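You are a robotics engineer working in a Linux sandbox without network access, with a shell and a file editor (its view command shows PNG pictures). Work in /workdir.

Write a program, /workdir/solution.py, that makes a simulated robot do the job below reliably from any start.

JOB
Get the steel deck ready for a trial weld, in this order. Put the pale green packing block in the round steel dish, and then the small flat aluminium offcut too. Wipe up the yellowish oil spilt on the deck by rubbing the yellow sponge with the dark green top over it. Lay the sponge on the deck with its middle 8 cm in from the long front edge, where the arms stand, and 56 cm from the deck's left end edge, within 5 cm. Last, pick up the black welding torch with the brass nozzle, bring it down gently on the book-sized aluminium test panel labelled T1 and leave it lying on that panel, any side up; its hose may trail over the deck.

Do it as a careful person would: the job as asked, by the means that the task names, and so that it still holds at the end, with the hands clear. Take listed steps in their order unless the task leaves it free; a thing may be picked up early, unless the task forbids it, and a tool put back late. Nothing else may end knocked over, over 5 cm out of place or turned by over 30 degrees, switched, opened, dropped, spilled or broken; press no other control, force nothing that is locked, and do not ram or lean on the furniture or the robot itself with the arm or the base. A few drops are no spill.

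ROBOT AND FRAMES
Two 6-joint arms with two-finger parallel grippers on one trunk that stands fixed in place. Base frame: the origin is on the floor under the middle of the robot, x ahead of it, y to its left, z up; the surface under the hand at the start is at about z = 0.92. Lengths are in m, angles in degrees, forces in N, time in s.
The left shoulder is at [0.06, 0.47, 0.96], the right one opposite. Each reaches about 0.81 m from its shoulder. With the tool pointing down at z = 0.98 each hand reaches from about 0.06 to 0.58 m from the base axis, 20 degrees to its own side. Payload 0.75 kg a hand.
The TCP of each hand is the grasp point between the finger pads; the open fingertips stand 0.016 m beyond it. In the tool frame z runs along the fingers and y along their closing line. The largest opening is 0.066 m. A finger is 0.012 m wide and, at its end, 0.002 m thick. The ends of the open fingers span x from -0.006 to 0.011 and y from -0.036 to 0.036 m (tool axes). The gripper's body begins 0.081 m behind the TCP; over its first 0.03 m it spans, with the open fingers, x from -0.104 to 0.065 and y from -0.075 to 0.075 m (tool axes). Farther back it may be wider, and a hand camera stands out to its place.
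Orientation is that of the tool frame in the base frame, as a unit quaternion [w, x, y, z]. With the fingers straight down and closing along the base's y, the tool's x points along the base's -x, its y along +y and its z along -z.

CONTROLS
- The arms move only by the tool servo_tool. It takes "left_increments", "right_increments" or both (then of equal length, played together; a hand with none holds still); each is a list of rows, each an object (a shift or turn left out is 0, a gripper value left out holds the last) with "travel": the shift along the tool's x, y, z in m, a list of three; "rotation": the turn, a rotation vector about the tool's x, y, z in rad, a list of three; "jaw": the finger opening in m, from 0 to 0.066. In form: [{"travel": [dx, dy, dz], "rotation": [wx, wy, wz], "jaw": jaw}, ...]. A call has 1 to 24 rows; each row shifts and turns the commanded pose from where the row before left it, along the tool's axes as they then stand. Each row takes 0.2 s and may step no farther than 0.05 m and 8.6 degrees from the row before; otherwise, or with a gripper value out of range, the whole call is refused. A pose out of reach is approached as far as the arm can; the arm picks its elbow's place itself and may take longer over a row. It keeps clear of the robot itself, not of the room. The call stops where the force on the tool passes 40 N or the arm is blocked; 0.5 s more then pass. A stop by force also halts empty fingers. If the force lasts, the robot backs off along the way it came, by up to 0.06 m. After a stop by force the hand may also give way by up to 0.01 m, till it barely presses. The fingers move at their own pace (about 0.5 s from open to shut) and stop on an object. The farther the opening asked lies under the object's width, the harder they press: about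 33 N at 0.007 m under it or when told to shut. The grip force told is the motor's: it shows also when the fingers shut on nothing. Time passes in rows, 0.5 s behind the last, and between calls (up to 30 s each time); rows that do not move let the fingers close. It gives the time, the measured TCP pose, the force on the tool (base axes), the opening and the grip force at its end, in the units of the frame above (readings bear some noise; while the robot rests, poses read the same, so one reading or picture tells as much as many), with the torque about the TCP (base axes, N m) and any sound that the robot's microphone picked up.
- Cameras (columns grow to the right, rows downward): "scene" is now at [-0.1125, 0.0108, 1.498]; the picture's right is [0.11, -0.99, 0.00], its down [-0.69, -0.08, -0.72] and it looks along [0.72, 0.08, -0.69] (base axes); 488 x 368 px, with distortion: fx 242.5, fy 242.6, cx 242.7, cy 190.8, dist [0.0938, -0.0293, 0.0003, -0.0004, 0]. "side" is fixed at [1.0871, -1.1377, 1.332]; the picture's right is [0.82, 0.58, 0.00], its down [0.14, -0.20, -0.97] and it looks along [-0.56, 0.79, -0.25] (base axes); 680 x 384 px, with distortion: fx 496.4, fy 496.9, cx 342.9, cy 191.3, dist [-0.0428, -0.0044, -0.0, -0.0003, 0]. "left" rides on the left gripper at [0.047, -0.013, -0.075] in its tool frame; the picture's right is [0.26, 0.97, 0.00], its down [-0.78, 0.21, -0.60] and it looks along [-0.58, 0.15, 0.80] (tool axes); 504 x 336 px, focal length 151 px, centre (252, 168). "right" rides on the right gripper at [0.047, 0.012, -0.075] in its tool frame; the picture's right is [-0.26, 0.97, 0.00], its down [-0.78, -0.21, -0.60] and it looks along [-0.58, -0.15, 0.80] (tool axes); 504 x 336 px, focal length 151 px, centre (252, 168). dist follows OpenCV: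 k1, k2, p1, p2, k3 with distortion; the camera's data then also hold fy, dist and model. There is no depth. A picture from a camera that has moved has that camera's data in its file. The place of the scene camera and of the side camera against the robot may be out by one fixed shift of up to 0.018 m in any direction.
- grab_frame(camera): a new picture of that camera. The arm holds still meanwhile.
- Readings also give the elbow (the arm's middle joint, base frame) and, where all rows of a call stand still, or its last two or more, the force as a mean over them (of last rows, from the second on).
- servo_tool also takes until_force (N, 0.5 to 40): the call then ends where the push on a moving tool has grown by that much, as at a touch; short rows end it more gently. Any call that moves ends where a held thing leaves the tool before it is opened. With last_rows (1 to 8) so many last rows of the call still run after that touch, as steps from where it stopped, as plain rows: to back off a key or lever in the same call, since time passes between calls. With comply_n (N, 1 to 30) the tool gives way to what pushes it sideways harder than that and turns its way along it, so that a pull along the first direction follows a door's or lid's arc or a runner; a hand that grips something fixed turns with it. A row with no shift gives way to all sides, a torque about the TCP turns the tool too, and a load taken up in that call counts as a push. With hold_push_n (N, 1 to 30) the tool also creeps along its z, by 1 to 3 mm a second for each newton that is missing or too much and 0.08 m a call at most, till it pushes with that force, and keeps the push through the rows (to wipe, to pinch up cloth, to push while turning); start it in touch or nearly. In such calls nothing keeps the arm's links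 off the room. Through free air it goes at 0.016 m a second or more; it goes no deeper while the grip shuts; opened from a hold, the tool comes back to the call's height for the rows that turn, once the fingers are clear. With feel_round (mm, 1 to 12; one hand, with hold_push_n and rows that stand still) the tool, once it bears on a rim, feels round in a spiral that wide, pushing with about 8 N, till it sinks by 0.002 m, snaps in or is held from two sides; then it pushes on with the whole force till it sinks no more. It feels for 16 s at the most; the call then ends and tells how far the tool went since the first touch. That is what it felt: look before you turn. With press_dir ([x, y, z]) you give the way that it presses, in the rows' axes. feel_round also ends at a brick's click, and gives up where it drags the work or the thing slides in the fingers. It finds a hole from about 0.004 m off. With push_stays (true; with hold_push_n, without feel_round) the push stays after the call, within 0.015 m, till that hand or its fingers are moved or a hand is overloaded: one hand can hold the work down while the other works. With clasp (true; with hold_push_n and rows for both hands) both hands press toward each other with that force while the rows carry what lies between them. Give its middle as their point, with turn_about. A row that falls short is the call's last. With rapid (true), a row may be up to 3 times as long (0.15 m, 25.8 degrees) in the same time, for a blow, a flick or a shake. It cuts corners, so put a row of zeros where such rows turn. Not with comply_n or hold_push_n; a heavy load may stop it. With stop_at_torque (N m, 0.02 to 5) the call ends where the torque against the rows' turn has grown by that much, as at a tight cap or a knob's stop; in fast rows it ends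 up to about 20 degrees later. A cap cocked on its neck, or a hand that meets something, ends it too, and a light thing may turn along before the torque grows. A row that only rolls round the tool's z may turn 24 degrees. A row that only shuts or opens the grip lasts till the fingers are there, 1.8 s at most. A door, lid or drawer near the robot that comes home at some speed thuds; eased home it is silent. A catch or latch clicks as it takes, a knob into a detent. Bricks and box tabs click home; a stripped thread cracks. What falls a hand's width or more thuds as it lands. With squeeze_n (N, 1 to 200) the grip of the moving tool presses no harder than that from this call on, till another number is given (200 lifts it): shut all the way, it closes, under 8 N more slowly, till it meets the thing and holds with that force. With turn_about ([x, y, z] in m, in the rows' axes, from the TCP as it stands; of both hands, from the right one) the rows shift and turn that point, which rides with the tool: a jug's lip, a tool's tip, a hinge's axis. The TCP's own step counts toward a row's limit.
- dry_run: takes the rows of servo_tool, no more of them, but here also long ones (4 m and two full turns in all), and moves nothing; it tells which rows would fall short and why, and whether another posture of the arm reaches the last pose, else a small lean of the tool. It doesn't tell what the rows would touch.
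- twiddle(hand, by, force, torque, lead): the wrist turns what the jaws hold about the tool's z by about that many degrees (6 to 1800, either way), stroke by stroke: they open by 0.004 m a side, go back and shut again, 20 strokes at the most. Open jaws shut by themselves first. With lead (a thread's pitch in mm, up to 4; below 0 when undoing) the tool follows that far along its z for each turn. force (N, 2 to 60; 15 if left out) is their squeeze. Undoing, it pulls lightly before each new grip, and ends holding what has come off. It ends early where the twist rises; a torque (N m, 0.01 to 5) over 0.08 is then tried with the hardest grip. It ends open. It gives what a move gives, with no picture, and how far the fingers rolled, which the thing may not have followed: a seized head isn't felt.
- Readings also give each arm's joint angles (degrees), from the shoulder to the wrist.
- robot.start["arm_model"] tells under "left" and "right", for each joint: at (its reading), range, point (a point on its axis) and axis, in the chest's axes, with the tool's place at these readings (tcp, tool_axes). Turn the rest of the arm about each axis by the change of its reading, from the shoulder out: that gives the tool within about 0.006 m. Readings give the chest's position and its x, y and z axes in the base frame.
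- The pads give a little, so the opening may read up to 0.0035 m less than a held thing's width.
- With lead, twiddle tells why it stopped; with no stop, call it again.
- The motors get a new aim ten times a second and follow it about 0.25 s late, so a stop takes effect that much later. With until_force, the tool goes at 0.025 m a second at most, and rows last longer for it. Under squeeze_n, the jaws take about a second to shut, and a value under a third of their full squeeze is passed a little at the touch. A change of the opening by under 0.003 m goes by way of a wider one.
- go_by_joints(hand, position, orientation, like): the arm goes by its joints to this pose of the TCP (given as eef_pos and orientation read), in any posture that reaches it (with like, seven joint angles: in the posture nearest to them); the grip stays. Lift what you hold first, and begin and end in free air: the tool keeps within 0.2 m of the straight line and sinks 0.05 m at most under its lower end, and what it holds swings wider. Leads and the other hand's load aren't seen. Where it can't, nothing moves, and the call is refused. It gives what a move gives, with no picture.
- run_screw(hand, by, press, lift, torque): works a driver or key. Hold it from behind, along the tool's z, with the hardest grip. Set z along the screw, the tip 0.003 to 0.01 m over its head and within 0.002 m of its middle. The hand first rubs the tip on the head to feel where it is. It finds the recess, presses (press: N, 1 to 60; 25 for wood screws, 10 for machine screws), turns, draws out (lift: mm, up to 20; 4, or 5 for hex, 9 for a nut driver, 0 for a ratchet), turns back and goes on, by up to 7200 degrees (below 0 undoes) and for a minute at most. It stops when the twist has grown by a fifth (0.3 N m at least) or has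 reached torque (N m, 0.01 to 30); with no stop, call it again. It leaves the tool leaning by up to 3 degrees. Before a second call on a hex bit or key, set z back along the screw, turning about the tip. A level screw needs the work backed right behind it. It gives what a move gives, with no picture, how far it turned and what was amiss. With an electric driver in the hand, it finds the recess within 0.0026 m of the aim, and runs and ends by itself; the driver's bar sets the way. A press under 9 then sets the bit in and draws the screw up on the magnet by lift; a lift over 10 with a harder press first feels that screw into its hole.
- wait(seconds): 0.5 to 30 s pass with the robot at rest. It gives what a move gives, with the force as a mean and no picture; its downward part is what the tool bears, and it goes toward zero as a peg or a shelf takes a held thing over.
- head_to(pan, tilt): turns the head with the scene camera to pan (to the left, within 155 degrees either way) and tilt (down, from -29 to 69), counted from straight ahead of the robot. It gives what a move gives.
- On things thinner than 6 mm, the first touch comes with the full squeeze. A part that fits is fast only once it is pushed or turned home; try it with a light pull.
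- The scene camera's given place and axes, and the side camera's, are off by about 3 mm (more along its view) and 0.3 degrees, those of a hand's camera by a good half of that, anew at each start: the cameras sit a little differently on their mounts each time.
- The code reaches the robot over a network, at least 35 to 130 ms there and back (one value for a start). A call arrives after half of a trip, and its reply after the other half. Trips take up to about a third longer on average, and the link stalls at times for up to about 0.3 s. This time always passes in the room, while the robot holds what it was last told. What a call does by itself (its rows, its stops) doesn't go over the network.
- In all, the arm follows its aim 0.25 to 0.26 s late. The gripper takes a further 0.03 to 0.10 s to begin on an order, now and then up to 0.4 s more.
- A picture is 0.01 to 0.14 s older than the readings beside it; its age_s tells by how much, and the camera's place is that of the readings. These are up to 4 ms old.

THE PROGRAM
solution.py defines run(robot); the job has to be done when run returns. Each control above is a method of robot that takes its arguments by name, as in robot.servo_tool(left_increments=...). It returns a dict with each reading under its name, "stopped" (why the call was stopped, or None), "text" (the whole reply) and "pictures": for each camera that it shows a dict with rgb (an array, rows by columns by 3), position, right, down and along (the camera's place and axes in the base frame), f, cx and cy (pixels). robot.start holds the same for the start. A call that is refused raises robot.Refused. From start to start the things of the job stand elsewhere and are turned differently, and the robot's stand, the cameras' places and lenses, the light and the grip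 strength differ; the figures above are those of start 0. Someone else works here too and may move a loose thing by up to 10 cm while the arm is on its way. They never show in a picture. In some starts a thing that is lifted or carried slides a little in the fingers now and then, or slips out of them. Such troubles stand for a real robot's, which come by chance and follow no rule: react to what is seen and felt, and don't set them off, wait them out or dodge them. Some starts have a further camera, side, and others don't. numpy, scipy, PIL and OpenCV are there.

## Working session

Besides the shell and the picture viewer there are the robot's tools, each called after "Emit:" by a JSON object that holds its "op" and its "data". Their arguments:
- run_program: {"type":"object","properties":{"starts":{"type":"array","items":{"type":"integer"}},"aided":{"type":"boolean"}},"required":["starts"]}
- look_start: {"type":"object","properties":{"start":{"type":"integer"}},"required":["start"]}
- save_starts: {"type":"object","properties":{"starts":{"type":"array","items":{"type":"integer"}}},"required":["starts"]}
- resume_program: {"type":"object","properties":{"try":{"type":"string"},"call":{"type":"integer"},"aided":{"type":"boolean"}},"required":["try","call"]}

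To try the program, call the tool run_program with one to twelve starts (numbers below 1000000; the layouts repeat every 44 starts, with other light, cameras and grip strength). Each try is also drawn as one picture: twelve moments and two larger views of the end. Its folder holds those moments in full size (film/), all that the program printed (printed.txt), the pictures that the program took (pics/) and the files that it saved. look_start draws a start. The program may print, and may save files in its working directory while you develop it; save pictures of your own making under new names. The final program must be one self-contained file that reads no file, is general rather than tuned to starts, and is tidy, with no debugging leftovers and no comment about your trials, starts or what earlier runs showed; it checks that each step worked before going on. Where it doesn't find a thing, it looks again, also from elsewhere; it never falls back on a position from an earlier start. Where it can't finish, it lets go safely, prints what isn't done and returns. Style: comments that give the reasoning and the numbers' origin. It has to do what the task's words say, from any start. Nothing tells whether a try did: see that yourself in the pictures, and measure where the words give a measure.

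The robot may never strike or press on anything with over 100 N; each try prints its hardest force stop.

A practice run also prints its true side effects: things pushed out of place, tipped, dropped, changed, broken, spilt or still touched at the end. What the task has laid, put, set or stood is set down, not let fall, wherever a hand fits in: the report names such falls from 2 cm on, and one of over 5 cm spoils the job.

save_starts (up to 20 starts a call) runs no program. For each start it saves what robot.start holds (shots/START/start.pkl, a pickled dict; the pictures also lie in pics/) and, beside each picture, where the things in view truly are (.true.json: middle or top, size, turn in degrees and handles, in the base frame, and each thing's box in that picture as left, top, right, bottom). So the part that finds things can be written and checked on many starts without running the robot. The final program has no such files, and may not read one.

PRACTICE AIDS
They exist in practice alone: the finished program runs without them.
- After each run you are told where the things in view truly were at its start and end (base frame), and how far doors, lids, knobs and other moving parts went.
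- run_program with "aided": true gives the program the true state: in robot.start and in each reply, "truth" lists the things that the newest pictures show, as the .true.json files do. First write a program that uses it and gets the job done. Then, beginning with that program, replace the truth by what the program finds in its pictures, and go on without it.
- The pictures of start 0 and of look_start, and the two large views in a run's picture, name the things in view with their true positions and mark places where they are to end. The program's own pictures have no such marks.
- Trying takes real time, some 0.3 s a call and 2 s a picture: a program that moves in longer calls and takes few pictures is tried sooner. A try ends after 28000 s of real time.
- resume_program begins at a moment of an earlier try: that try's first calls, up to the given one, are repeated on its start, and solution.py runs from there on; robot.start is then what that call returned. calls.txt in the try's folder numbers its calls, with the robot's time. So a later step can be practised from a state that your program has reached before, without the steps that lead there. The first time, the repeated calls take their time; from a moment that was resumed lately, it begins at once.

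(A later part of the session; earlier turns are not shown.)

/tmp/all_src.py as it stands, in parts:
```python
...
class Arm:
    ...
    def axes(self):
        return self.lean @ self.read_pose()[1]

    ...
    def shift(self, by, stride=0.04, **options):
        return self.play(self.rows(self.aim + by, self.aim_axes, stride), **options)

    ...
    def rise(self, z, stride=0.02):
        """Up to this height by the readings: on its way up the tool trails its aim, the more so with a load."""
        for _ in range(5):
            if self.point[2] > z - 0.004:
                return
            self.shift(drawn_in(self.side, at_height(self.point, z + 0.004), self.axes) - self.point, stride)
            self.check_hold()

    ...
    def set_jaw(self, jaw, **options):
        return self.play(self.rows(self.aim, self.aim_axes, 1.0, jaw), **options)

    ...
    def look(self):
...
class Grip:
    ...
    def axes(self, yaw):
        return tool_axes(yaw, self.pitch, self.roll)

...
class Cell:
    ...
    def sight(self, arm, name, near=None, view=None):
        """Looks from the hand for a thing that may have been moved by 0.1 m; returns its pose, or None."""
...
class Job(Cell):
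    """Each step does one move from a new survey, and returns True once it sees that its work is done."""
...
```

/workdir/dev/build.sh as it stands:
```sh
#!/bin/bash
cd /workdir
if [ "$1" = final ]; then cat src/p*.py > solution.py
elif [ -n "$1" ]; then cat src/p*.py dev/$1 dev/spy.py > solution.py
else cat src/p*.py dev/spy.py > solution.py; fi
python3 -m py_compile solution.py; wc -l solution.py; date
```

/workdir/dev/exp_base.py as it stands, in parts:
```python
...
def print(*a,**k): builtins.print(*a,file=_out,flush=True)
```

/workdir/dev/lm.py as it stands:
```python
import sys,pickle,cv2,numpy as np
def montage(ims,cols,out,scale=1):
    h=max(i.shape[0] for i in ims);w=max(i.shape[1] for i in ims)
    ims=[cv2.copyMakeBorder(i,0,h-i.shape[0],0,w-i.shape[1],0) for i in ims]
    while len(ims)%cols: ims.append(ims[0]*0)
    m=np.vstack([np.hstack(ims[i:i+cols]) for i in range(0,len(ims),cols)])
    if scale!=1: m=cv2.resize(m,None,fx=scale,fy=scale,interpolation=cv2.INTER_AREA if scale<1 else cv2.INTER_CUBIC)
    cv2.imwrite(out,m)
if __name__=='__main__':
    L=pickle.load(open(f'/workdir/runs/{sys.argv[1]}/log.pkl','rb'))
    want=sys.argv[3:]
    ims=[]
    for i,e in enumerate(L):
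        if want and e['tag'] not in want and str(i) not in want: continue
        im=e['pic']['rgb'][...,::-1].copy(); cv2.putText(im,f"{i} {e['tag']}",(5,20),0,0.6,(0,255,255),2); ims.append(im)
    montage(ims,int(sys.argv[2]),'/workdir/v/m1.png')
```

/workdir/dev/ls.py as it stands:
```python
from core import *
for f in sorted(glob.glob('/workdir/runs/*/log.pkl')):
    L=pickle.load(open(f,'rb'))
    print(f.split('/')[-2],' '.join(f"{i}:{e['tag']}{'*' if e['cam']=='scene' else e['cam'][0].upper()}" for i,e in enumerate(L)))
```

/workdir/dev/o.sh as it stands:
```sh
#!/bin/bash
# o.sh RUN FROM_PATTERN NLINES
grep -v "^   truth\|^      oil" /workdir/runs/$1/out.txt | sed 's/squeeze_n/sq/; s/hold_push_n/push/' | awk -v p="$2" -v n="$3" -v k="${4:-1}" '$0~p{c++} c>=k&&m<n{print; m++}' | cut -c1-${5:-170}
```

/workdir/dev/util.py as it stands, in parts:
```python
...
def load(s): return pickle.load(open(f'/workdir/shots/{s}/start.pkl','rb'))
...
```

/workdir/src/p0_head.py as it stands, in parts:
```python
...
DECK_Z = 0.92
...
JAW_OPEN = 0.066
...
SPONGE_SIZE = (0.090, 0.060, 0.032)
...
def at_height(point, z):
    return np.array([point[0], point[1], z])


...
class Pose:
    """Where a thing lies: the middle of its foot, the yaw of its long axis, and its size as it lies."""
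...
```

View /workdir/runs/011_start42/film.png

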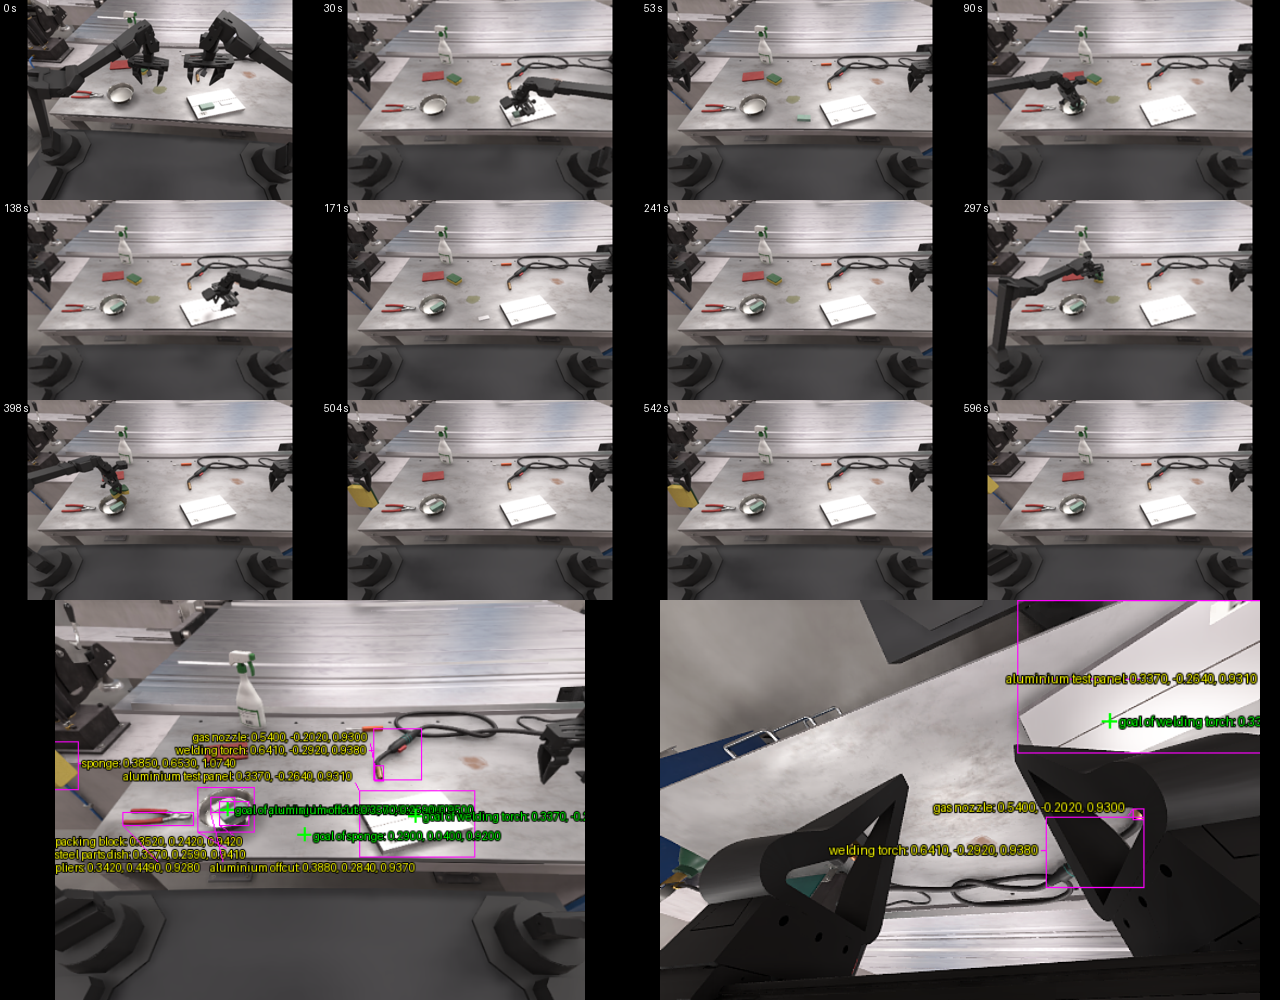

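```bash
cd /workdir && dev/o.sh 011_start42 "#276 " 48; echo =====; dev/o.sh 011_start19 "> wipe G" 75;  dev/o.sh 011_start19 "> close_in.*block" 25; python3 dev/ls.py 011_start19 2>/dev/null | head -5
```

```text
  #276 389.1 l8 {'push': 4} [0.4316, 0.07, 0.9406] d[-17, -12, 0] t[-1.0, 1.2] F[-4, -2, 6] e76 w=0.0369 g=8.7 
  #277 390.4 l3 {'push': 4} [0.4391, 0.0528, 0.9402] d[11, 13, 0] t[0.4, -0.9] F[-8, 14, 10] e70 w=0.0369 g=9.0 
> carry G(sponge left p20 r0 o0) P(0.430,0.241,0.920,-49 w60)
  #278 392.9 l9  [0.4343, 0.0499, 0.9971] d[-3, -5, -24] t[1.6, 1.7] F[-10, 11, -7] e58 w=0.0365 g=7.4 
  #279 394.1 l3  [0.4296, 0.055, 1.0078] d[-1, -7, -38] t[2.6, 2.8] F[0, 0, -8] e57 w=0.0365 g=7.5 
  #280 395.1 l2  [0.4251, 0.0599, 1.0258] d[0, -9, -33] t[2.2, 2.4] F[11, -12, 0] e57 w=0.0365 g=6.6 
  #281 398.2 l12  [0.4284, 0.2328, 1.0] d[-2, -8, -22] t[1.7, 2.6] F[15, -9, 3] e94 w=0.0365 g=7.3 
  #282 PIC 29 scene wipe:sponge
> carry G(sponge left p20 r0 o0) P(0.300,0.042,0.920,-60 w60)
  #283 399.7 l3  [0.4274, 0.2339, 1.0168] d[-3, -7, -27] t[1.5, 2.8] F[1, -2, -8] e92 w=0.0365 g=7.1 
  #284 403.5 l16  [0.2968, 0.0397, 1.0104] d[-3, -2, -12] t[1.1, 1.0] F[-8, 15, -5] e82 w=0.0365 g=7.0 
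> set_down G(sponge left p20 r0 o0) P(0.300,0.042,0.920,-60 w60)
  #285 405.4 l6  [0.2975, 0.0373, 0.9588] d[-3, -5, -7] t[0.4, 0.6] F[1, -2, 6] e89 w=0.0365 g=7.4 
  #286 406.2 l1  [0.2988, 0.0392, 0.9577] d[-3, -7, -13] t[0.7, 0.9] F[3, -7, 2] e89 w=0.0365 g=7.6 
  #287 407.0 l1  [0.2989, 0.0438, 0.9563] d[-4, -5, -21] t[1.6, 1.4] F[0, -1, -4] e89 w=0.0365 g=7.4 
  #288 407.9 l1  [0.2993, 0.0432, 0.9619] d[-5, -4, -23] t[1.9, 1.5] F[-4, 5, -7] e88 w=0.0365 g=7.5 
  #289 408.7 l1  [0.3, 0.0421, 0.966] d[-5, -4, -22] t[1.8, 1.5] F[-4, 7, -7] e87 w=0.0365 g=7.4 
  #290 409.5 l1  [0.3004, 0.0414, 0.9665] d[-4, -4, -18] t[1.6, 1.4] F[3, -6, 2] e87 w=0.0365 g=7.3 
  #291 410.4 l1  [0.3013, 0.0406, 0.9653] d[-3, -5, -15] t[1.2, 1.1] F[5, -8, 5] e88 w=0.0365 g=8.0 
  #292 411.2 l1  [0.3015, 0.0405, 0.9638] d[-3, -5, -12] t[1.0, 1.1] F[4, -6, 5] e88 w=0.0365 g=7.0 
  #293 412.1 l1  [0.301, 0.0412, 0.96] d[-4, -5, -12] t[1.0, 1.1] F[3, -5, 5] e89 w=0.0365 g=7.0 
  #294 412.9 l1  [0.3012, 0.0408, 0.9581] d[-3, -5, -10] t[0.8, 0.8] F[2, -4, 6] e89 w=0.0365 g=7.5 
  #295 413.8 l1  [0.301, 0.0412, 0.955] d[-4, -5, -9] t[0.6, 0.8] F[1, -4, 6] e90 w=0.0365 g=7.0 
  #296 414.6 l1  [0.3013, 0.0411, 0.9534] d[-3, -5, -7] t[0.4, 0.7] F[0, -2, 7] e90 w=0.0365 g=7.5 
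  #297 415.4 l1  [0.3008, 0.0418, 0.9528] d[-4, -4, -12] t[0.8, 0.8] F[-6, 8, -1] e90 w=0.0365 g=6.5 
  #298 418.3 l8 {'sq': 200} [0.3009, 0.0427, 0.9522] d[-4, -3, -13] t[1.1, 0.9] F[0, -1, 3] e90 w=0.0648 g=0.1 
  #299 419.9 l5  [0.292, 0.0572, 0.9918] d[-3, -5, -30] t[2.5, 1.8] F[1, 0, -10] e88 w=0.0648 g=0.4 
< wipe_and_lay False
> wipe_and_lay
> survey corner oil sponge
  #300 421.2 l3  [0.2929, 0.0552, 1.0377] d[-2, -7, -30] t[2.5, 2.0] F[0, -1, -9] e80 w=0.0648 g=0.1 
  #301 424.0 l11  [0.273, 0.4613, 1.1377] d[3, -9, -12] t[-0.1, 1.8] F[2, 0, -8] e99 w=0.0648 g=0.5 
  #302 424.9 l0 {'position': [0.27, 0.47, 1.15]} [0.2727, 0.4694, 1.1425] d[3, -1, -7] t[-0.2, 1.6] F[0, -1, -9] e98 w=0.0648 g=0.2 
  #304 PIC 30 scene survey:corner
   known panelP(0.336,-0.267,0.920,-72 w150) dishP(0.355,0.259,0.920,0) torchP(0.696,-0.317,0.920,-48 w36) nozzleP(0.546,-0.204,0.920,-0 w22) blockP(0.349,0.241,0.934,135
> take sponge .
  #305 432.3 l12  [0.3973, 0.6332, 1.0456] d[-4, -2, -4] t[-0.7, 0.9] F[-13, -5, -5] e90 w=0.0648 g=0.4 
  #306 433.4 l2  [0.401, 0.6356, 1.0217] d[0, 0, 0] t[-0.1, 0.1] F[1, 1, 6] e94 w=0.0648 g=0.0 
> sight left sponge
  #307 PIC 31 left sight:sponge
      find_sponge 0.88 P(0.401,0.651,0.920,92 w60) [ 1.9 -1.3] -51.3
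      find_sponge 0.88 P(0.401,0.651,0.942,92 w60) [ 3.4 -1.4] -30.8
< sight P(0.401,0.651,0.920,92 w60)
> close_in left G(sponge left p5 r0 o0) 1.563
  #308 435.1 l3  [0.4, 0.645, 1.0475] d[-2, -1, -6] t[-0.1, 0.4] F[-13, -8, -8] e87 w=0.0648 g=0.1 
  #309 436.0 l1  [0.4017, 0.6461, 1.0522] d[-1, -1, -6] t[-0.2, 0.5] F[-13, -7, -8] e85 w=0.0648 g=0.0 
> sight left sponge
  #310 PIC 32 left sight:sponge
=====
> wipe G(sponge left p30 r0 o0) (0.09,0.06,0.032)
> carry G(sponge left p30 r0 o0) P(0.426,-0.007,0.920,-53 w60)
  #242 355.4 l3  [0.4566, 0.1518, 0.9611] d[-2, 2, -16] t[1.1, 1.3] F[-2, 2, -10] e86 w=0.0358 g=7.1 
  #243 356.4 l2  [0.4575, 0.1508, 0.9766] d[-1, 1, -17] t[1.2, 1.4] F[0, 2, -10] e84 w=0.0358 g=7.3 
  #244 359.2 l11  [0.4261, -0.0032, 0.9821] d[0, 4, 4] t[-0.1, -0.5] F[-15, 20, -6] e66 w=0.0358 g=7.5 
  #245 360.2 l2  [0.4274, -0.0068, 0.9743] d[1, 0, 11] t[-0.8, -0.7] F[3, -4, 8] e67 w=0.0358 g=6.8 
  #246 361.0 l1  [0.4279, -0.0069, 0.9615] d[2, 0, 10] t[-0.8, -0.7] F[4, -3, 7] e68 w=0.0358 g=6.9 
  #247 361.8 l1  [0.4278, -0.0073, 0.9576] d[2, 0, 10] t[-0.8, -0.8] F[4, -4, 7] e69 w=0.0358 g=6.8 
  #248 362.6 l1  [0.4278, -0.0074, 0.9547] d[2, 0, 11] t[-1.0, -0.8] F[0, 2, 5] e69 w=0.036 g=7.8 
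  #249 363.4 l1  [0.4281, -0.0076, 0.9532] d[2, -1, 14] t[-1.0, -0.9] F[4, -4, 10] e69 w=0.0362 g=7.6 
  #250 364.2 l1  [0.4283, -0.0082, 0.9508] d[2, -1, 16] t[-1.1, -1.0] F[6, -6, 10] e70 w=0.0362 g=8.4 
  #251 365.0 l1  [0.4279, -0.0074, 0.9499] d[2, 0, 10] t[-0.8, -0.8] F[-7, 10, 3] e70 w=0.0363 g=8.2 
  #252 366.4 l4 {'push': 4} [0.4571, 0.0164, 0.9495] d[-5, -5, 0] t[-1.0, -0.4] F[-17, 14, 0] e69 w=0.0362 g=7.4 
  #253 368.6 l8 {'push': 4} [0.4045, -0.0255, 0.9462] d[15, 9, -3] t[-0.2, -1.2] F[-7, 20, 2] e69 w=0.0364 g=8.9 
  #254 370.0 l4 {'push': 4} [0.4096, -0.0633, 0.943] d[-1, 0, -3] t[-0.1, -0.4] F[-13, 23, 8] e54 w=0.0366 g=9.7 
  #255 372.1 l8 {'push': 4} [0.4648, -0.0248, 0.9424] d[-19, -18, -1] t[-1.3, 1.0] F[-20, 15, 6] e54 w=0.0366 g=9.4 
  #256 374.1 l7 {'push': 4} [0.4503, 0.0507, 0.942] d[9, 2, 0] t[0.6, 0.0] F[14, -19, 12] e78 w=0.0364 g=9.2 
  #257 376.5 l9 {'push': 4} [0.3814, 0.0065, 0.9407] d[13, 14, -1] t[1.4, -0.6] F[9, -4, 8] e81 w=0.0366 g=9.6 
  #258 378.5 l7 {'push': 4} [0.4032, -0.0654, 0.9404] d[-8, -3, 0] t[-1.1, -0.4] F[-13, 22, 10] e57 w=0.0366 g=9.0 
  #259 381.1 l9 {'push': 4} [0.4645, -0.0253, 0.9404] d[-19, -18, 0] t[-1.6, 1.0] F[-21, 11, 10] e54 w=0.0366 g=9.2 
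  #260 382.5 l4 {'push': 4} [0.4707, 0.0214, 0.9402] d[8, 0, 0] t[0.3, -0.1] F[13, -22, 17] e67 w=0.0367 g=10.0 
  #261 384.9 l9 {'push': 4} [0.4096, -0.0168, 0.9394] d[20, 18, -1] t[2.2, -0.8] F[14, -9, 10] e69 w=0.0366 g=9.3 
  #262 386.2 l4 {'push': 4} [0.3657, -0.0103, 0.94] d[-2, -3, 1] t[0.1, 0.1] F[14, -16, 10] e81 w=0.0366 g=9.1 
  #263 388.4 l8 {'push': 4} [0.4227, 0.0378, 0.9405] d[-18, -11, 1] t[-1.0, 1.3] F[-6, -2, 6] e82 w=0.0362 g=8.2 
  #264 389.8 l4 {'push': 4} [0.4392, 0.0084, 0.9395] d[13, 15, -1] t[0.5, -0.8] F[-13, 19, 7] e71 w=0.0364 g=9.4 
> carry G(sponge left p30 r0 o0) P(0.431,0.193,0.920,-53 w60)
  #265 392.0 l8  [0.4343, 0.004, 0.9922] d[-5, -4, -27] t[2.1, 1.9] F[-11, 15, -9] e60 w=0.0362 g=7.9 
  #266 393.2 l3  [0.43, 0.0091, 1.0023] d[-4, -6, -44] t[3.3, 2.8] F[-1, 2, -10] e58 w=0.0362 g=7.6 
  #267 394.2 l2  [0.4259, 0.0143, 1.0199] d[-2, -8, -43] t[3.3, 2.8] F[-1, 1, -10] e58 w=0.0362 g=7.3 
  #268 397.2 l12  [0.4278, 0.1842, 0.9954] d[-3, -8, -25] t[1.9, 2.3] F[16, -11, 3] e98 w=0.0362 g=7.7 
  #269 PIC 31 scene wipe:sponge
> carry G(sponge left p30 r0 o0) P(0.300,-0.000,0.920,-60 w60)
  #270 398.5 l3  [0.4249, 0.186, 1.0135] d[-6, -7, -31] t[2.2, 2.8] F[-1, 0, -10] e96 w=0.0362 g=7.6 
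  #271 402.3 l16  [0.2963, -0.0029, 1.006] d[-4, -3, -14] t[1.4, 1.2] F[-8, 18, -6] e83 w=0.0362 g=7.0 
> set_down G(sponge left p30 r0 o0) P(0.300,-0.000,0.920,-60 w60)
  #272 403.3 l2  [0.2967, -0.0052, 0.997] d[-3, -5, -8] t[0.7, 0.7] F[2, -2, 7] e84 w=0.0362 g=7.7 
  #273 404.1 l1  [0.2975, -0.0025, 0.9954] d[-5, -6, -17] t[1.4, 1.0] F[-3, 5, -2] e84 w=0.0362 g=7.8 
  #274 404.9 l1  [0.2994, 0.0008, 0.9971] d[-6, -5, -23] t[2.1, 1.4] F[-6, 10, -8] e84 w=0.0362 g=7.9 
  #275 405.6 l1  [0.3, -0.0006, 1.0038] d[-5, -5, -24] t[2.1, 1.4] F[-6, 11, -8] e83 w=0.0362 g=7.3 
  #276 406.4 l1  [0.3012, -0.0022, 1.0022] d[-4, -7, -13] t[1.3, 1.0] F[4, -8, 6] e83 w=0.0362 g=7.9 
  #277 407.2 l1  [0.3011, -0.0017, 0.9931] d[-4, -6, -10] t[1.0, 0.8] F[2, -6, 6] e85 w=0.0362 g=7.7 
  #278 408.0 l1  [0.3014, -0.0017, 0.9833] d[-4, -6, -8] t[0.8, 0.6] F[2, -4, 7] e87 w=0.0362 g=7.6 
  #279 408.8 l1  [0.3009, -0.001, 0.9717] d[-5, -6, -8] t[0.8, 0.6] F[0, -3, 7] e88 w=0.0362 g=7.5 
  #280 409.6 l1  [0.3008, -0.0006, 0.9599] d[-5, -5, -8] t[0.8, 0.6] F[1, -3, 7] e90 w=0.0362 g=7.5 
  #281 410.4 l1  [0.3012, -0.0011, 0.9553] d[-4, -6, -9] t[0.8, 0.6] F[1, -4, 7] e90 w=0.0362 g=7.5 
  #282 411.1 l1  [0.3011, -0.0011, 0.9527] d[-4, -6, -7] t[0.6, 0.6] F[1, -4, 7] e91 w=0.0362 g=8.2 
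  #283 411.9 l1  [0.3013, -0.0016, 0.9504] d[-4, -6, -6] t[0.4, 0.5] F[1, -4, 9] e91 w=0.0362 g=7.5 
  #284 412.7 l1  [0.3014, -0.0018, 0.9473] d[-4, -6, -5] t[0.2, 0.4] F[2, -5, 9] e92 w=0.0363 g=8.2 
  #285 413.5 l1  [0.301, -0.0005, 0.9465] d[-4, -5, -11] t[0.6, 0.5] F[-2, 4, 2] e92 w=0.0363 g=8.2 
  #286 416.1 l8 {'sq': 200} [0.2999, -0.0008, 0.9466] d[-6, -5, -10] t[0.5, 0.8] F[-1, -2, 1] e92 w=0.0643 g=0.2 
  #287 417.7 l5  [0.289, 0.0224, 0.9823] d[-2, -8, -27] t[2.4, 1.3] F[9, -15, 0] e92 w=0.0643 g=0.7 
< wipe_and_lay False
> wipe_and_lay
> survey corner oil sponge
  #288 418.9 l3  [0.2881, 0.0235, 1.0284] d[-3, -7, -34] t[3.3, 1.7] F[0, 1, -9] e85 w=0.0643 g=0.3 
  #289 421.9 l12  [0.2716, 0.4605, 1.1414] d[2, -9, -9] t[0.4, 1.6] F[-5, 0, -12] e98 w=0.0643 g=0.6 
  #290 422.7 l0 {'position': [0.27, 0.47, 1.15]} [0.2714, 0.4697, 1.1427] d[1, 0, -7] t[0.1, 1.7] F[-2, -2, -11] e98 w=0.0643 g=0.4 
  #292 PIC 32 scene survey:corner
   known panelP(0.387,-0.306,0.920,87 w150) dishP(0.289,0.142,0.920,0) torchP(0.705,-0.361,0.920,-45 w36) nozzleP(0.548,-0.252,0.920,-2 w22) blockP(0.276,0.134,0.934,-58 
> take sponge .
  #293 429.7 l12  [0.4525, 0.7463, 1.0452] d[-1, -3, -5] t[-0.7, 0.6] F[-18, -12, -10] e63 w=0.0643 g=0.4 
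  #294 430.7 l2  [0.4551, 0.7483, 1.0173] d[1, -1, -4] t[-0.6, 0.5] F[8, 2, 7] e68 w=0.0643 g=0.7 
> sight left sponge
  #295 PIC 33 left sight:sponge
      find_sponge 0.96 P(0.445,0.761,0.920,4 w60) [7.5 0.8] -56.6
      find_sponge 0.96 P(0.445,0.761,0.942,3 w60) [8.  1.4] -35.3
< sight P(0.445,0.761,0.920,4 w60)
  #296 432.5 l4  [0.4539, 0.748, 1.0865] d[0, -2, -8] t[-0.7, 0.6] F[-22, -14, -13] e52 w=0.0643 g=0.5 
  #297 435.6 l12  [0.4323, 0.7595, 1.1001] d[0, -1, -6] t[-0.4, 0.7] F[-18, -18, -15] e51 w=0.0643 g=0.5 
  #298 436.6 l2  [0.435, 0.7624, 1.061] d[3, 2, -16] t[-1.3, 1.5] F[17, 16, 8] e58 w=0.0643 g=0.2 
> sight left sponge
  #299 PIC 34 left sight:sponge
      find_sponge 0.97 P(0.437,0.769,0.920,94 w32) [  2.4 -18.1] -21.0
      find_sponge 0.97 P(0.437,0.769,0.942,94 w32) [  2.4 -18.1] 0.9
< sight P(0.437,0.769,0.920,94 w32)
> close_in right G(block right p0 r0 o0) 1.582
  #10 14.5 r3  [0.4069, -0.3595, 1.0086] d[0, -1, 1] t[-0.1, 0.2] F[1, -1, 7] e98 w=0.066 g=0.0 
> sight right block
  #11 PIC 2 right sight:block
      find_block 0.97 P(0.404,-0.360,0.920,85 w40) [-1.6 -0.4] -15.6
      find_block 0.97 P(0.404,-0.360,0.942,85 w40) [-1.3 -0.6] 5.9
      find_block 0.97 P(0.402,-0.354,0.934,84 w40) [9.8 0.2] -14.6
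< sight P(0.404,-0.360,0.942,85 w40)
  #12 15.9 r3  [0.4029, -0.3604, 0.9859] d[-1, 0, 0] t[-0.1, 0.1] F[2, 0, 7] e102 w=0.066 g=0.1 
  #13 16.7 r1  [0.4027, -0.3599, 0.9754] d[-1, 0, 1] t[-0.1, 0.1] F[2, -1, 7] e104 w=0.066 g=0.1 
  #14 17.5 r1  [0.4033, -0.3599, 0.9695] d[-1, 0, 1] t[-0.1, 0.1] F[3, 0, 7] e104 w=0.066 g=0.0 
  #15 18.3 r1  [0.4043, -0.3599, 0.9658] d[0, 0, 1] t[-0.2, 0.0] F[2, -1, 8] e104 w=0.066 g=0.1 
  #16 19.1 r1  [0.4046, -0.3599, 0.9635] d[1, 0, 3] t[-0.1, -0.2] F[4, 0, 9] e105 w=0.0658 g=0.0 
  #17 19.9 r1  [0.4055, -0.3596, 0.9614] d[2, 1, 5] t[-0.1, -0.6] F[5, 1, 14] e105 w=0.0655 g=0.1 
  #18 20.7 r1  [0.4065, -0.3595, 0.9593] d[3, 1, 7] t[0.0, -0.9] F[7, 2, 15] e106 w=0.0655 g=0.0 
  #19 21.4 r1  [0.4048, -0.3597, 0.9584] d[1, 0, 1] t[0.1, -0.3] F[-2, -1, 4] e106 w=0.0658 g=0.0 
  #20 26.4 r1 {'sq': 8} [0.4051, -0.3604, 0.9583] d[1, 0, 1] t[-0.0, -0.2] F[1, 0, 6] e106 w=0.0 g=25.6 
  #21 27.2 r1  [0.4051, -0.3604, 0.9583] d[1, 0, 1] t[-0.0, -0.2] F[3, 0, 8] e106 w=0.0 g=26.0 
  #22 31.8 r17 {'sq': 200} [0.4052, -0.3603, 0.9586] d[1, 0, 1] t[-0.0, -0.2] F[-1, 1, 2] e106 w=0.0638 g=0.1 
  #23 33.4 r5  [0.404, -0.3606, 1.001] d[0, 0, -17] t[-0.8, 2.2] F[1, -1, -9] e98 w=0.0638 g=0.0 
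<! close_in the fingers missed the block
<! take the fingers missed the block
<! put_in_dish the fingers missed the block
> let_go
  #24 34.4 r2  [0.4045, -0.3604, 1.0344] d[1, 0, -16] t[-0.8, 2.1] F[1, 1, -9] e92 w=0.0638 g=0.1 
005_start19 0:home* 1:right* 2:p1R 3:p2R 4:p3R 5:p4R 6:p5R 7:b1R 8:b2R 9:o2R 10:o3R 11:o1R 12:t1R 13:t2R 14:d1L 15:d2L 16:s1L 17:s2L
005_start4 0:home* 1:right* 2:p1R 3:p2R 4:p3R 5:p4R 6:p5R 7:b1R 8:b2R 9:o2R 10:o3R 11:o1R 12:t1R 13:t2R 14:d1L 15:d2L 16:s1L 17:s2L
005_start9 0:home* 1:right* 2:p1R 3:p2R 4:p3R 5:p4R 6:p5R 7:b1R 8:b2R 9:o2R 10:o3R 11:o1R 12:t1R 13:t2R 14:d1L 15:d2L 16:s1L 17:s2L
006_start4 0:home* 1:hoverR 2:touchR 3:shutR 4:liftR 5:overR 6:setR 7:leftR 8:hoverR 9:touchR 10:shutR 11:liftR 12:overR 13:setR 14:leftR 15:end*
007_start19 0:home* 1:hoverR 2:hoverR 3:sp* 4:splookL 5:splookL 6:splookL 7:spatL 8:spatL 9:spatL 10:wipe0L 11:wipe1L 12:wipe1L 13:wiped* 14:wipe0L 15:wipe1L 16:wipe1L 17:wiped* 18:wipe0L 19:wipe1L 20:wipe1L 21:wiped* 22:laid*
```

```bash
cd /workdir && python3 - <<'E'
import pickle,cv2,sys
sys.path.insert(0,'dev')
from lm import montage
ims=[]
for run,idx in (('011_start42',(18,23,28,31)),('011_start19',(2,33)),('011_start4',(6,7))):
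    L=pickle.load(open(f'runs/{run}/log.pkl','rb'))
    for i in idx:
        im=L[i]['pic']['rgb'][...,::-1].copy(); cv2.putText(im,f"{run} {i} {L[i]['tag']}",(5,320),0,0.5,(0,255,255),2); ims.append(im)
montage(ims,3,'v/m1.png')
L=pickle.load(open(f'runs/011_start19/log.pkl','rb'))
for e in L[:6]: print(e['tag'],e['truth']['packing block'])
E
dev/o.sh 011_start19 "#24 " 42 | grep -v "  #"
```

```text
survey:corner {'name': 'packing block', 'centre': [0.404, -0.365, 0.95], 'size': [0.072, 0.04, 0.016], 'yaw': 87.0, 'tilt': 0, 'foot_top_z': [0.942, 0.958]}
sight:block {'name': 'packing block', 'centre': [0.404, -0.365, 0.95], 'size': [0.072, 0.04, 0.016], 'yaw': 87.0, 'tilt': 0, 'foot_top_z': [0.942, 0.958]}
sight:block {'name': 'packing block', 'centre': [0.385, -0.362, 0.95], 'size': [0.072, 0.04, 0.016], 'yaw': 86.0, 'tilt': 0, 'foot_top_z': [0.942, 0.958]}
survey:corner {'name': 'packing block', 'centre': [0.348, -0.357, 0.95], 'size': [0.072, 0.04, 0.016], 'yaw': 79.0, 'tilt': 0, 'foot_top_z': [0.942, 0.958]}
sight:block {'name': 'packing block', 'centre': [0.348, -0.357, 0.95], 'size': [0.072, 0.04, 0.016], 'yaw': 79.0, 'tilt': 0, 'foot_top_z': [0.942, 0.958]}
sight:block {'name': 'packing block', 'centre': [0.348, -0.357, 0.95], 'size': [0.072, 0.04, 0.016], 'yaw': 79.0, 'tilt': 0, 'foot_top_z': [0.942, 0.958]}
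> put_in_dish block
> survey corner panel dish block
   known panelP(0.387,-0.297,0.920,87 w150) dishP(0.292,0.151,0.920,0) spongeP(0.463,0.167,0.920,0 w60) torchP(0.705,-0.350,0.920,-45 w36) nozzleP(0.548,-0.242,0.920,-2 w
> take block .
> sight right block
      find_block 0.97 P(0.350,-0.352,0.920,77 w40) [-1.6 -0.2] -14.8
      find_block 0.96 P(0.350,-0.352,0.942,77 w40) [-1.3 -0.8] 6.4
      find_block 0.97 P(0.350,-0.339,0.934,76 w40) [13. -2.] -21.1
< sight P(0.350,-0.352,0.942,77 w40)
> close_in right G(block right p0 r0 o0) 1.424
> sight right block
      find_block 0.97 P(0.350,-0.353,0.920,77 w40) [-2.1 -0.8] -16.1
      find_block 0.97 P(0.351,-0.353,0.942,77 w40) [-1.8 -1.7] 5.4
      find_block 0.96 P(0.348,-0.346,0.934,76 w40) [ 9.6 -0.6] -15.1
< sight P(0.351,-0.353,0.942,77 w40)
< take G(block right p0 r0 o0)
> stage G(block right p0 r0 o0) (0.072,0.04,0.016) [0.292 0.151 0.92 ]
> carry G(block right p0 r0 o0) P(0.280,-0.020,0.920,90 w40)
> set_down G(block right p0 r0 o0) P(0.280,-0.020,0.920,90 w40)
```

View /workdir/v/m1.png

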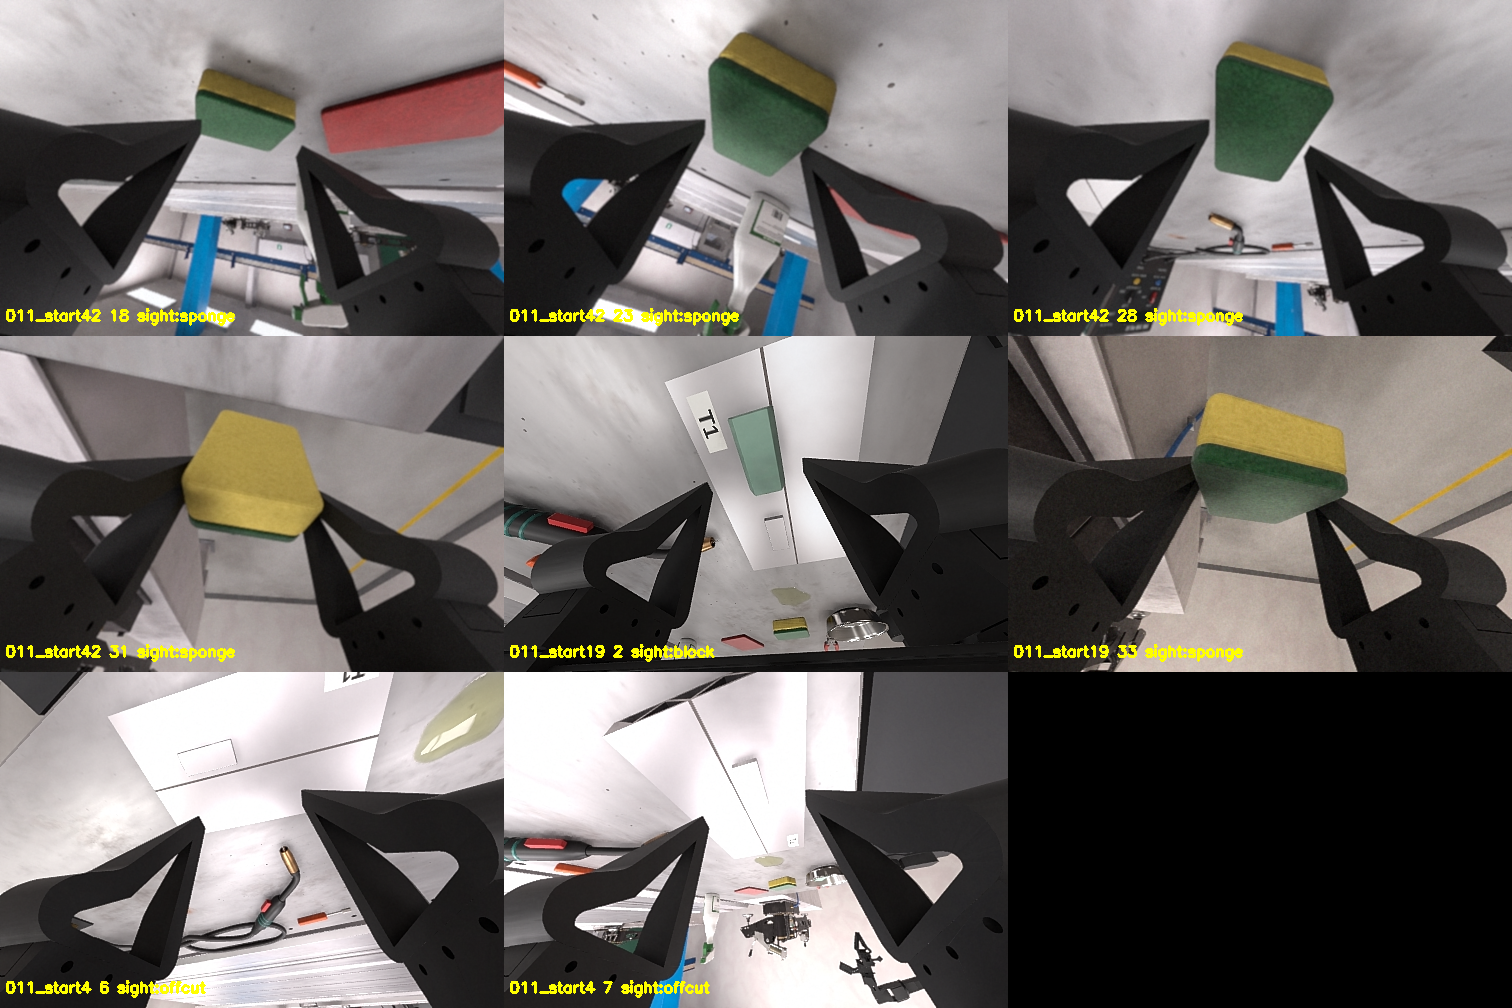

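```bash
cd /workdir && tail -22 runs/007_start19/out.txt | cut -c1-200; sed -n 283,290p runs/011_start19/calls.txt | cut -c1-200
cat > dev/e7.py <<'E'


def run(robot):
    job = Job(robot); arm = job.arms["left"]
    arm.aim = arm.aim + (0.004,0.005,0.011)
    job.known["sponge"] = Pose(at_height(arm.point, DECK_Z), -1.05, SPONGE_SIZE)
    robot.tag='held'; arm.look()
    arm.set_jaw(JAW_OPEN, squeeze_n=200)
    robot.tag='open'; arm.look()
    arm.set_jaw(JAW_OPEN)
    for i in range(3):
        arm.shift(-0.02*arm.axes[:,2],0.01)
        robot.tag='back'; job.sight(arm,'sponge')
    arm.rise(1.03)
    job.sight(arm,'sponge')
E
dev/build.sh e7.py
```

```text
  #75 PIC 17 scene wiped
  #76 106.9 l n=14  [0.4412, -0.0094, 0.9969] F[-18.8, 22.2, -8.5] w=0.0449 g=0.0 
  #77 107.7 l n=1  [0.4433, -0.0122, 0.9633] F[8.2, -8.0, 5.7] w=0.0449 g=0.1 
  #78 109.8 l n=13 {'until_force': 4} [0.4403, -0.0108, 0.9401] F[-13.9, 17.0, -4.7] w=0.0449 g=0.0 
  #79 PIC 18 left wipe0
{'name': 'sponge', 'centre': [0.424, -0.084, 0.936], 'corners': [[0.478, -0.086, 0.923], [0.405, -0.033, 0.949], [0.37, -0.082, 0.935], [0.443, -0.134, 0.949]], 'top_z': 0.952}
  #80 114.7 l n=21 {'hold_push_n': 4, 'press_dir': [0.40301377099341307, 0.03793732246323001, 0.9144072724743552]} [0.4346, -0.0196, 0.9401] F[-3.1, -1.9, 8.6] w=0.0442 g=0.0 
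  #81 PIC 19 left wipe1
{'name': 'sponge', 'centre': [0.419, -0.092, 0.936], 'corners': [[0.472, -0.08, 0.949], [0.388, -0.048, 0.949], [0.367, -0.104, 0.949], [0.45, -0.136, 0.949]], 'top_z': 0.952}
  #82 115.8 l n=2  [0.4378, -0.0116, 0.9725] F[-13.4, 16.8, -7.6] w=0.0449 g=0.0 
  #83 117.2 l n=4  [0.3672, 0.0789, 1.0003] F[12.4, -15.5, 3.4] w=0.0449 g=0.0 
  #84 PIC 20 left wipe1
  #85 120.2 l n=11  [0.2771, 0.4789, 1.1354] F[-0.6, -0.3, -9.5] w=0.0449 g=0.1 
  #86 PIC 21 scene wiped
  #87 123.7 l n=14  [0.4394, -0.0075, 0.9938] F[-18.4, 21.3, -8.7] w=0.0449 g=0.1 
  #88 125.1 l n=4  [0.2974, -0.004, 0.9797] F[10.5, -20.1, 2.7] w=0.0449 g=0.0 
  #89 125.9 l n=1  [0.2973, -0.0036, 0.9599] F[4.3, -6.3, 4.8] w=0.0449 g=0.1 
  #90 128.4 l n=13 {'until_force': 4} [0.297, -0.0033, 0.9404] F[-3.6, 7.1, -2.2] w=0.0447 g=0.1 
  #91 129.8 l n=1  [0.2958, -0.0039, 0.9407] F[1.5, -5.0, 2.2] w=0.0658 g=0.2 
  #92 130.8 l n=2  [0.2854, 0.0192, 0.9825] F[5.3, -10.8, -2.9] w=0.0658 g=0.1 
  #93 133.7 l n=12  [0.2663, 0.4708, 1.1496] F[-9.1, -1.2, -12.1] w=0.0658 g=0.1 
  #94 PIC 22 scene laid
283 411.9 s servo_tool
284 412.7 s servo_tool
285 413.5 s servo_tool
286 416.1 s servo_tool
287 417.7 s servo_tool
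288 418.9 s servo_tool
289 421.9 s servo_tool
290 422.7 s go_by_joints
1544 solution.py
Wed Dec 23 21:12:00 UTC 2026
```

Emit:
{"op": "resume_program", "data": {"try": "runs/011_start19", "call": 285, "aided": true}}

```text
start 19: the program ran to its end; ended at 422 s after 12 calls; force stops 0; side effects: none; picture: runs/012_start19/film.png
truly, at the start (base frame, m): packing block middle [0.404, -0.365, 0.95], turned 87.0 degrees; steel parts dish middle [0.294, 0.141, 0.941], turned -105.0 degrees; aluminium offcut middle [0.41, -0.255, 0.945], turned 87.0 degrees; sponge middle [0.461, 0.152, 0.936]; steel deck top [0.57, -0.2, 0.92], turned -90.0 degrees; welding torch middle [0.641, -0.342, 0.938], turned -90.0 degrees; aluminium test panel middle [0.387, -0.304, 0.931], turned 87.0 degrees; gas nozzle middle [0.54, -0.252, 0.93], turned -90.0 degrees; torch trigger middle [0.662, -0.353, 0.939], slid to -0.0 (shut 0.0, open 0.005); pliers middle [0.342, 0.399, 0.928], turned -90.0 degrees
truly, at the end (base frame, m): packing block middle [0.28, 0.133, 0.942], turned 123.0 degrees; steel parts dish middle [0.294, 0.141, 0.941], turned -105.0 degrees; aluminium offcut middle [0.329, 0.158, 0.937], turned 121.0 degrees; sponge middle [0.304, -0.007, 0.936]; steel deck top [0.57, -0.2, 0.92], turned -90.0 degrees; welding torch middle [0.641, -0.342, 0.938], turned -90.0 degrees; aluminium test panel middle [0.385, -0.304, 0.931], turned 87.0 degrees; gas nozzle middle [0.54, -0.252, 0.93], turned -90.0 degrees; pliers middle [0.342, 0.399, 0.928], turned -90.0 degrees
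truly, parts that move: torch trigger slides from 0 (shut) to 5 (open) mm: -0 at the start, -0 to -0 on the way, -0 at the end; spray bottle trigger turns from 0 (shut) to 20 (open) degrees: -0 at the start, -0 to -0 on the way, -0 at the end
```

```bash
cd /workdir && cat runs/012_start19/out.txt | cut -c1-170; python3 dev/lm.py 012_start19 3; python3 - <<'E'
import pickle
for e in pickle.load(open('/workdir/runs/012_start19/log.pkl','rb')): print(e['tag'],e['truth'].get('sponge'))
E
```

```text
  #1 PIC 0 left held
  #2 415.1 l1 {'squeeze_n': 200} [0.3004, -0.0002, 0.9462] d[-5, -4, -11] t[0.2, 0.3] F[-4, 7, -3] e92 w=0.066 g=0.0 
  #3 PIC 1 left open
  #4 416.0 l1  [0.3004, -0.0003, 0.9464] d[-5, -5, -11] t[0.2, 0.3] F[-3, 6, -2] e91 w=0.066 g=0.2 
  #5 417.2 l3  [0.2968, 0.0074, 0.9448] d[-4, -5, -30] t[1.9, 1.1] F[6, -14, -4] e92 w=0.066 g=0.1 
> sight left sponge
  #6 PIC 2 left sight:sponge
      find_sponge 0.99 P(0.299,-0.004,0.920,117 w60) [-0.8 -1.3] -2.2
      find_sponge 0.47 P(0.260,0.010,0.942,-154 w60) [-2.6 -4. ] 7.8
< sight P(0.299,-0.004,0.920,117 w60)
  #7 418.9 l2  [0.2932, 0.0139, 0.9643] d[-3, -7, -29] t[1.8, 1.0] F[8, -15, -2] e92 w=0.066 g=0.1 
> sight left sponge
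  #8 PIC 3 left sight:sponge
      find_sponge 0.98 P(0.300,-0.004,0.920,117 w60) [-0.2 -0. ] -1.1
      find_sponge 0.67 P(0.304,0.034,0.942,27 w60) [-2.8 -0.9] 2.5
< sight P(0.300,-0.004,0.920,117 w60)
  #9 420.7 l3  [0.2889, 0.0226, 0.9839] d[-3, -7, -27] t[1.7, 1.1] F[9, -17, 0] e92 w=0.066 g=0.1 
> sight left sponge
  #10 PIC 4 left sight:sponge
      find_sponge 0.98 P(0.300,-0.004,0.920,117 w60) [-0. -0.] -0.8
      find_sponge 0.45 P(0.261,0.012,0.942,28 w60) [ 0.3 -1.8] -0.9
< sight P(0.300,-0.004,0.920,117 w60)
  #11 422.2 l3  [0.2878, 0.0248, 1.0326] d[-4, -4, -32] t[2.6, 1.5] F[0, 1, -9] e85 w=0.066 g=0.1 
> sight left sponge
  #12 PIC 5 left sight:sponge
      find_sponge 0.98 P(0.301,-0.007,0.920,117 w60) [-0.5 -0.5] -2.8
      find_sponge 0.98 P(0.301,-0.007,0.942,117 w60) [-0.7 -0.7] 18.7
< sight P(0.301,-0.007,0.920,117 w60)
calls 12 pics 6 cpu 2.8863
held {'name': 'sponge', 'centre': [0.305, -0.007, 0.936], 'corners': [[0.353, -0.031, 0.949], [0.311, 0.043, 0.923], [0.257, 0.014, 0.923], [0.298, -0.06, 0.924]], 'top_z': 0.953}
open {'name': 'sponge', 'centre': [0.305, -0.008, 0.936], 'corners': [[0.353, -0.033, 0.949], [0.309, 0.046, 0.949], [0.257, 0.017, 0.937], [0.3, -0.062, 0.949]], 'top_z': 0.952}
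sight:sponge {'name': 'sponge', 'centre': [0.305, -0.008, 0.936], 'corners': [[0.352, -0.033, 0.923], [0.31, 0.046, 0.937], [0.257, 0.018, 0.949], [0.3, -0.061, 0.949]], 'top_z': 0.952}
sight:sponge {'name': 'sponge', 'centre': [0.305, -0.007, 0.936], 'corners': [[0.352, -0.033, 0.923], [0.31, 0.046, 0.937], [0.257, 0.018, 0.949], [0.299, -0.061, 0.949]], 'top_z': 0.952}
sight:sponge {'name': 'sponge', 'centre': [0.304, -0.007, 0.936], 'corners': [[0.351, -0.033, 0.923], [0.31, 0.047, 0.949], [0.257, 0.019, 0.949], [0.298, -0.061, 0.949]], 'top_z': 0.952}
sight:sponge {'name': 'sponge', 'centre': [0.304, -0.007, 0.936], 'corners': [[0.351, -0.033, 0.923], [0.31, 0.047, 0.949], [0.257, 0.019, 0.949], [0.298, -0.061, 0.949]], 'top_z': 0.952}
```

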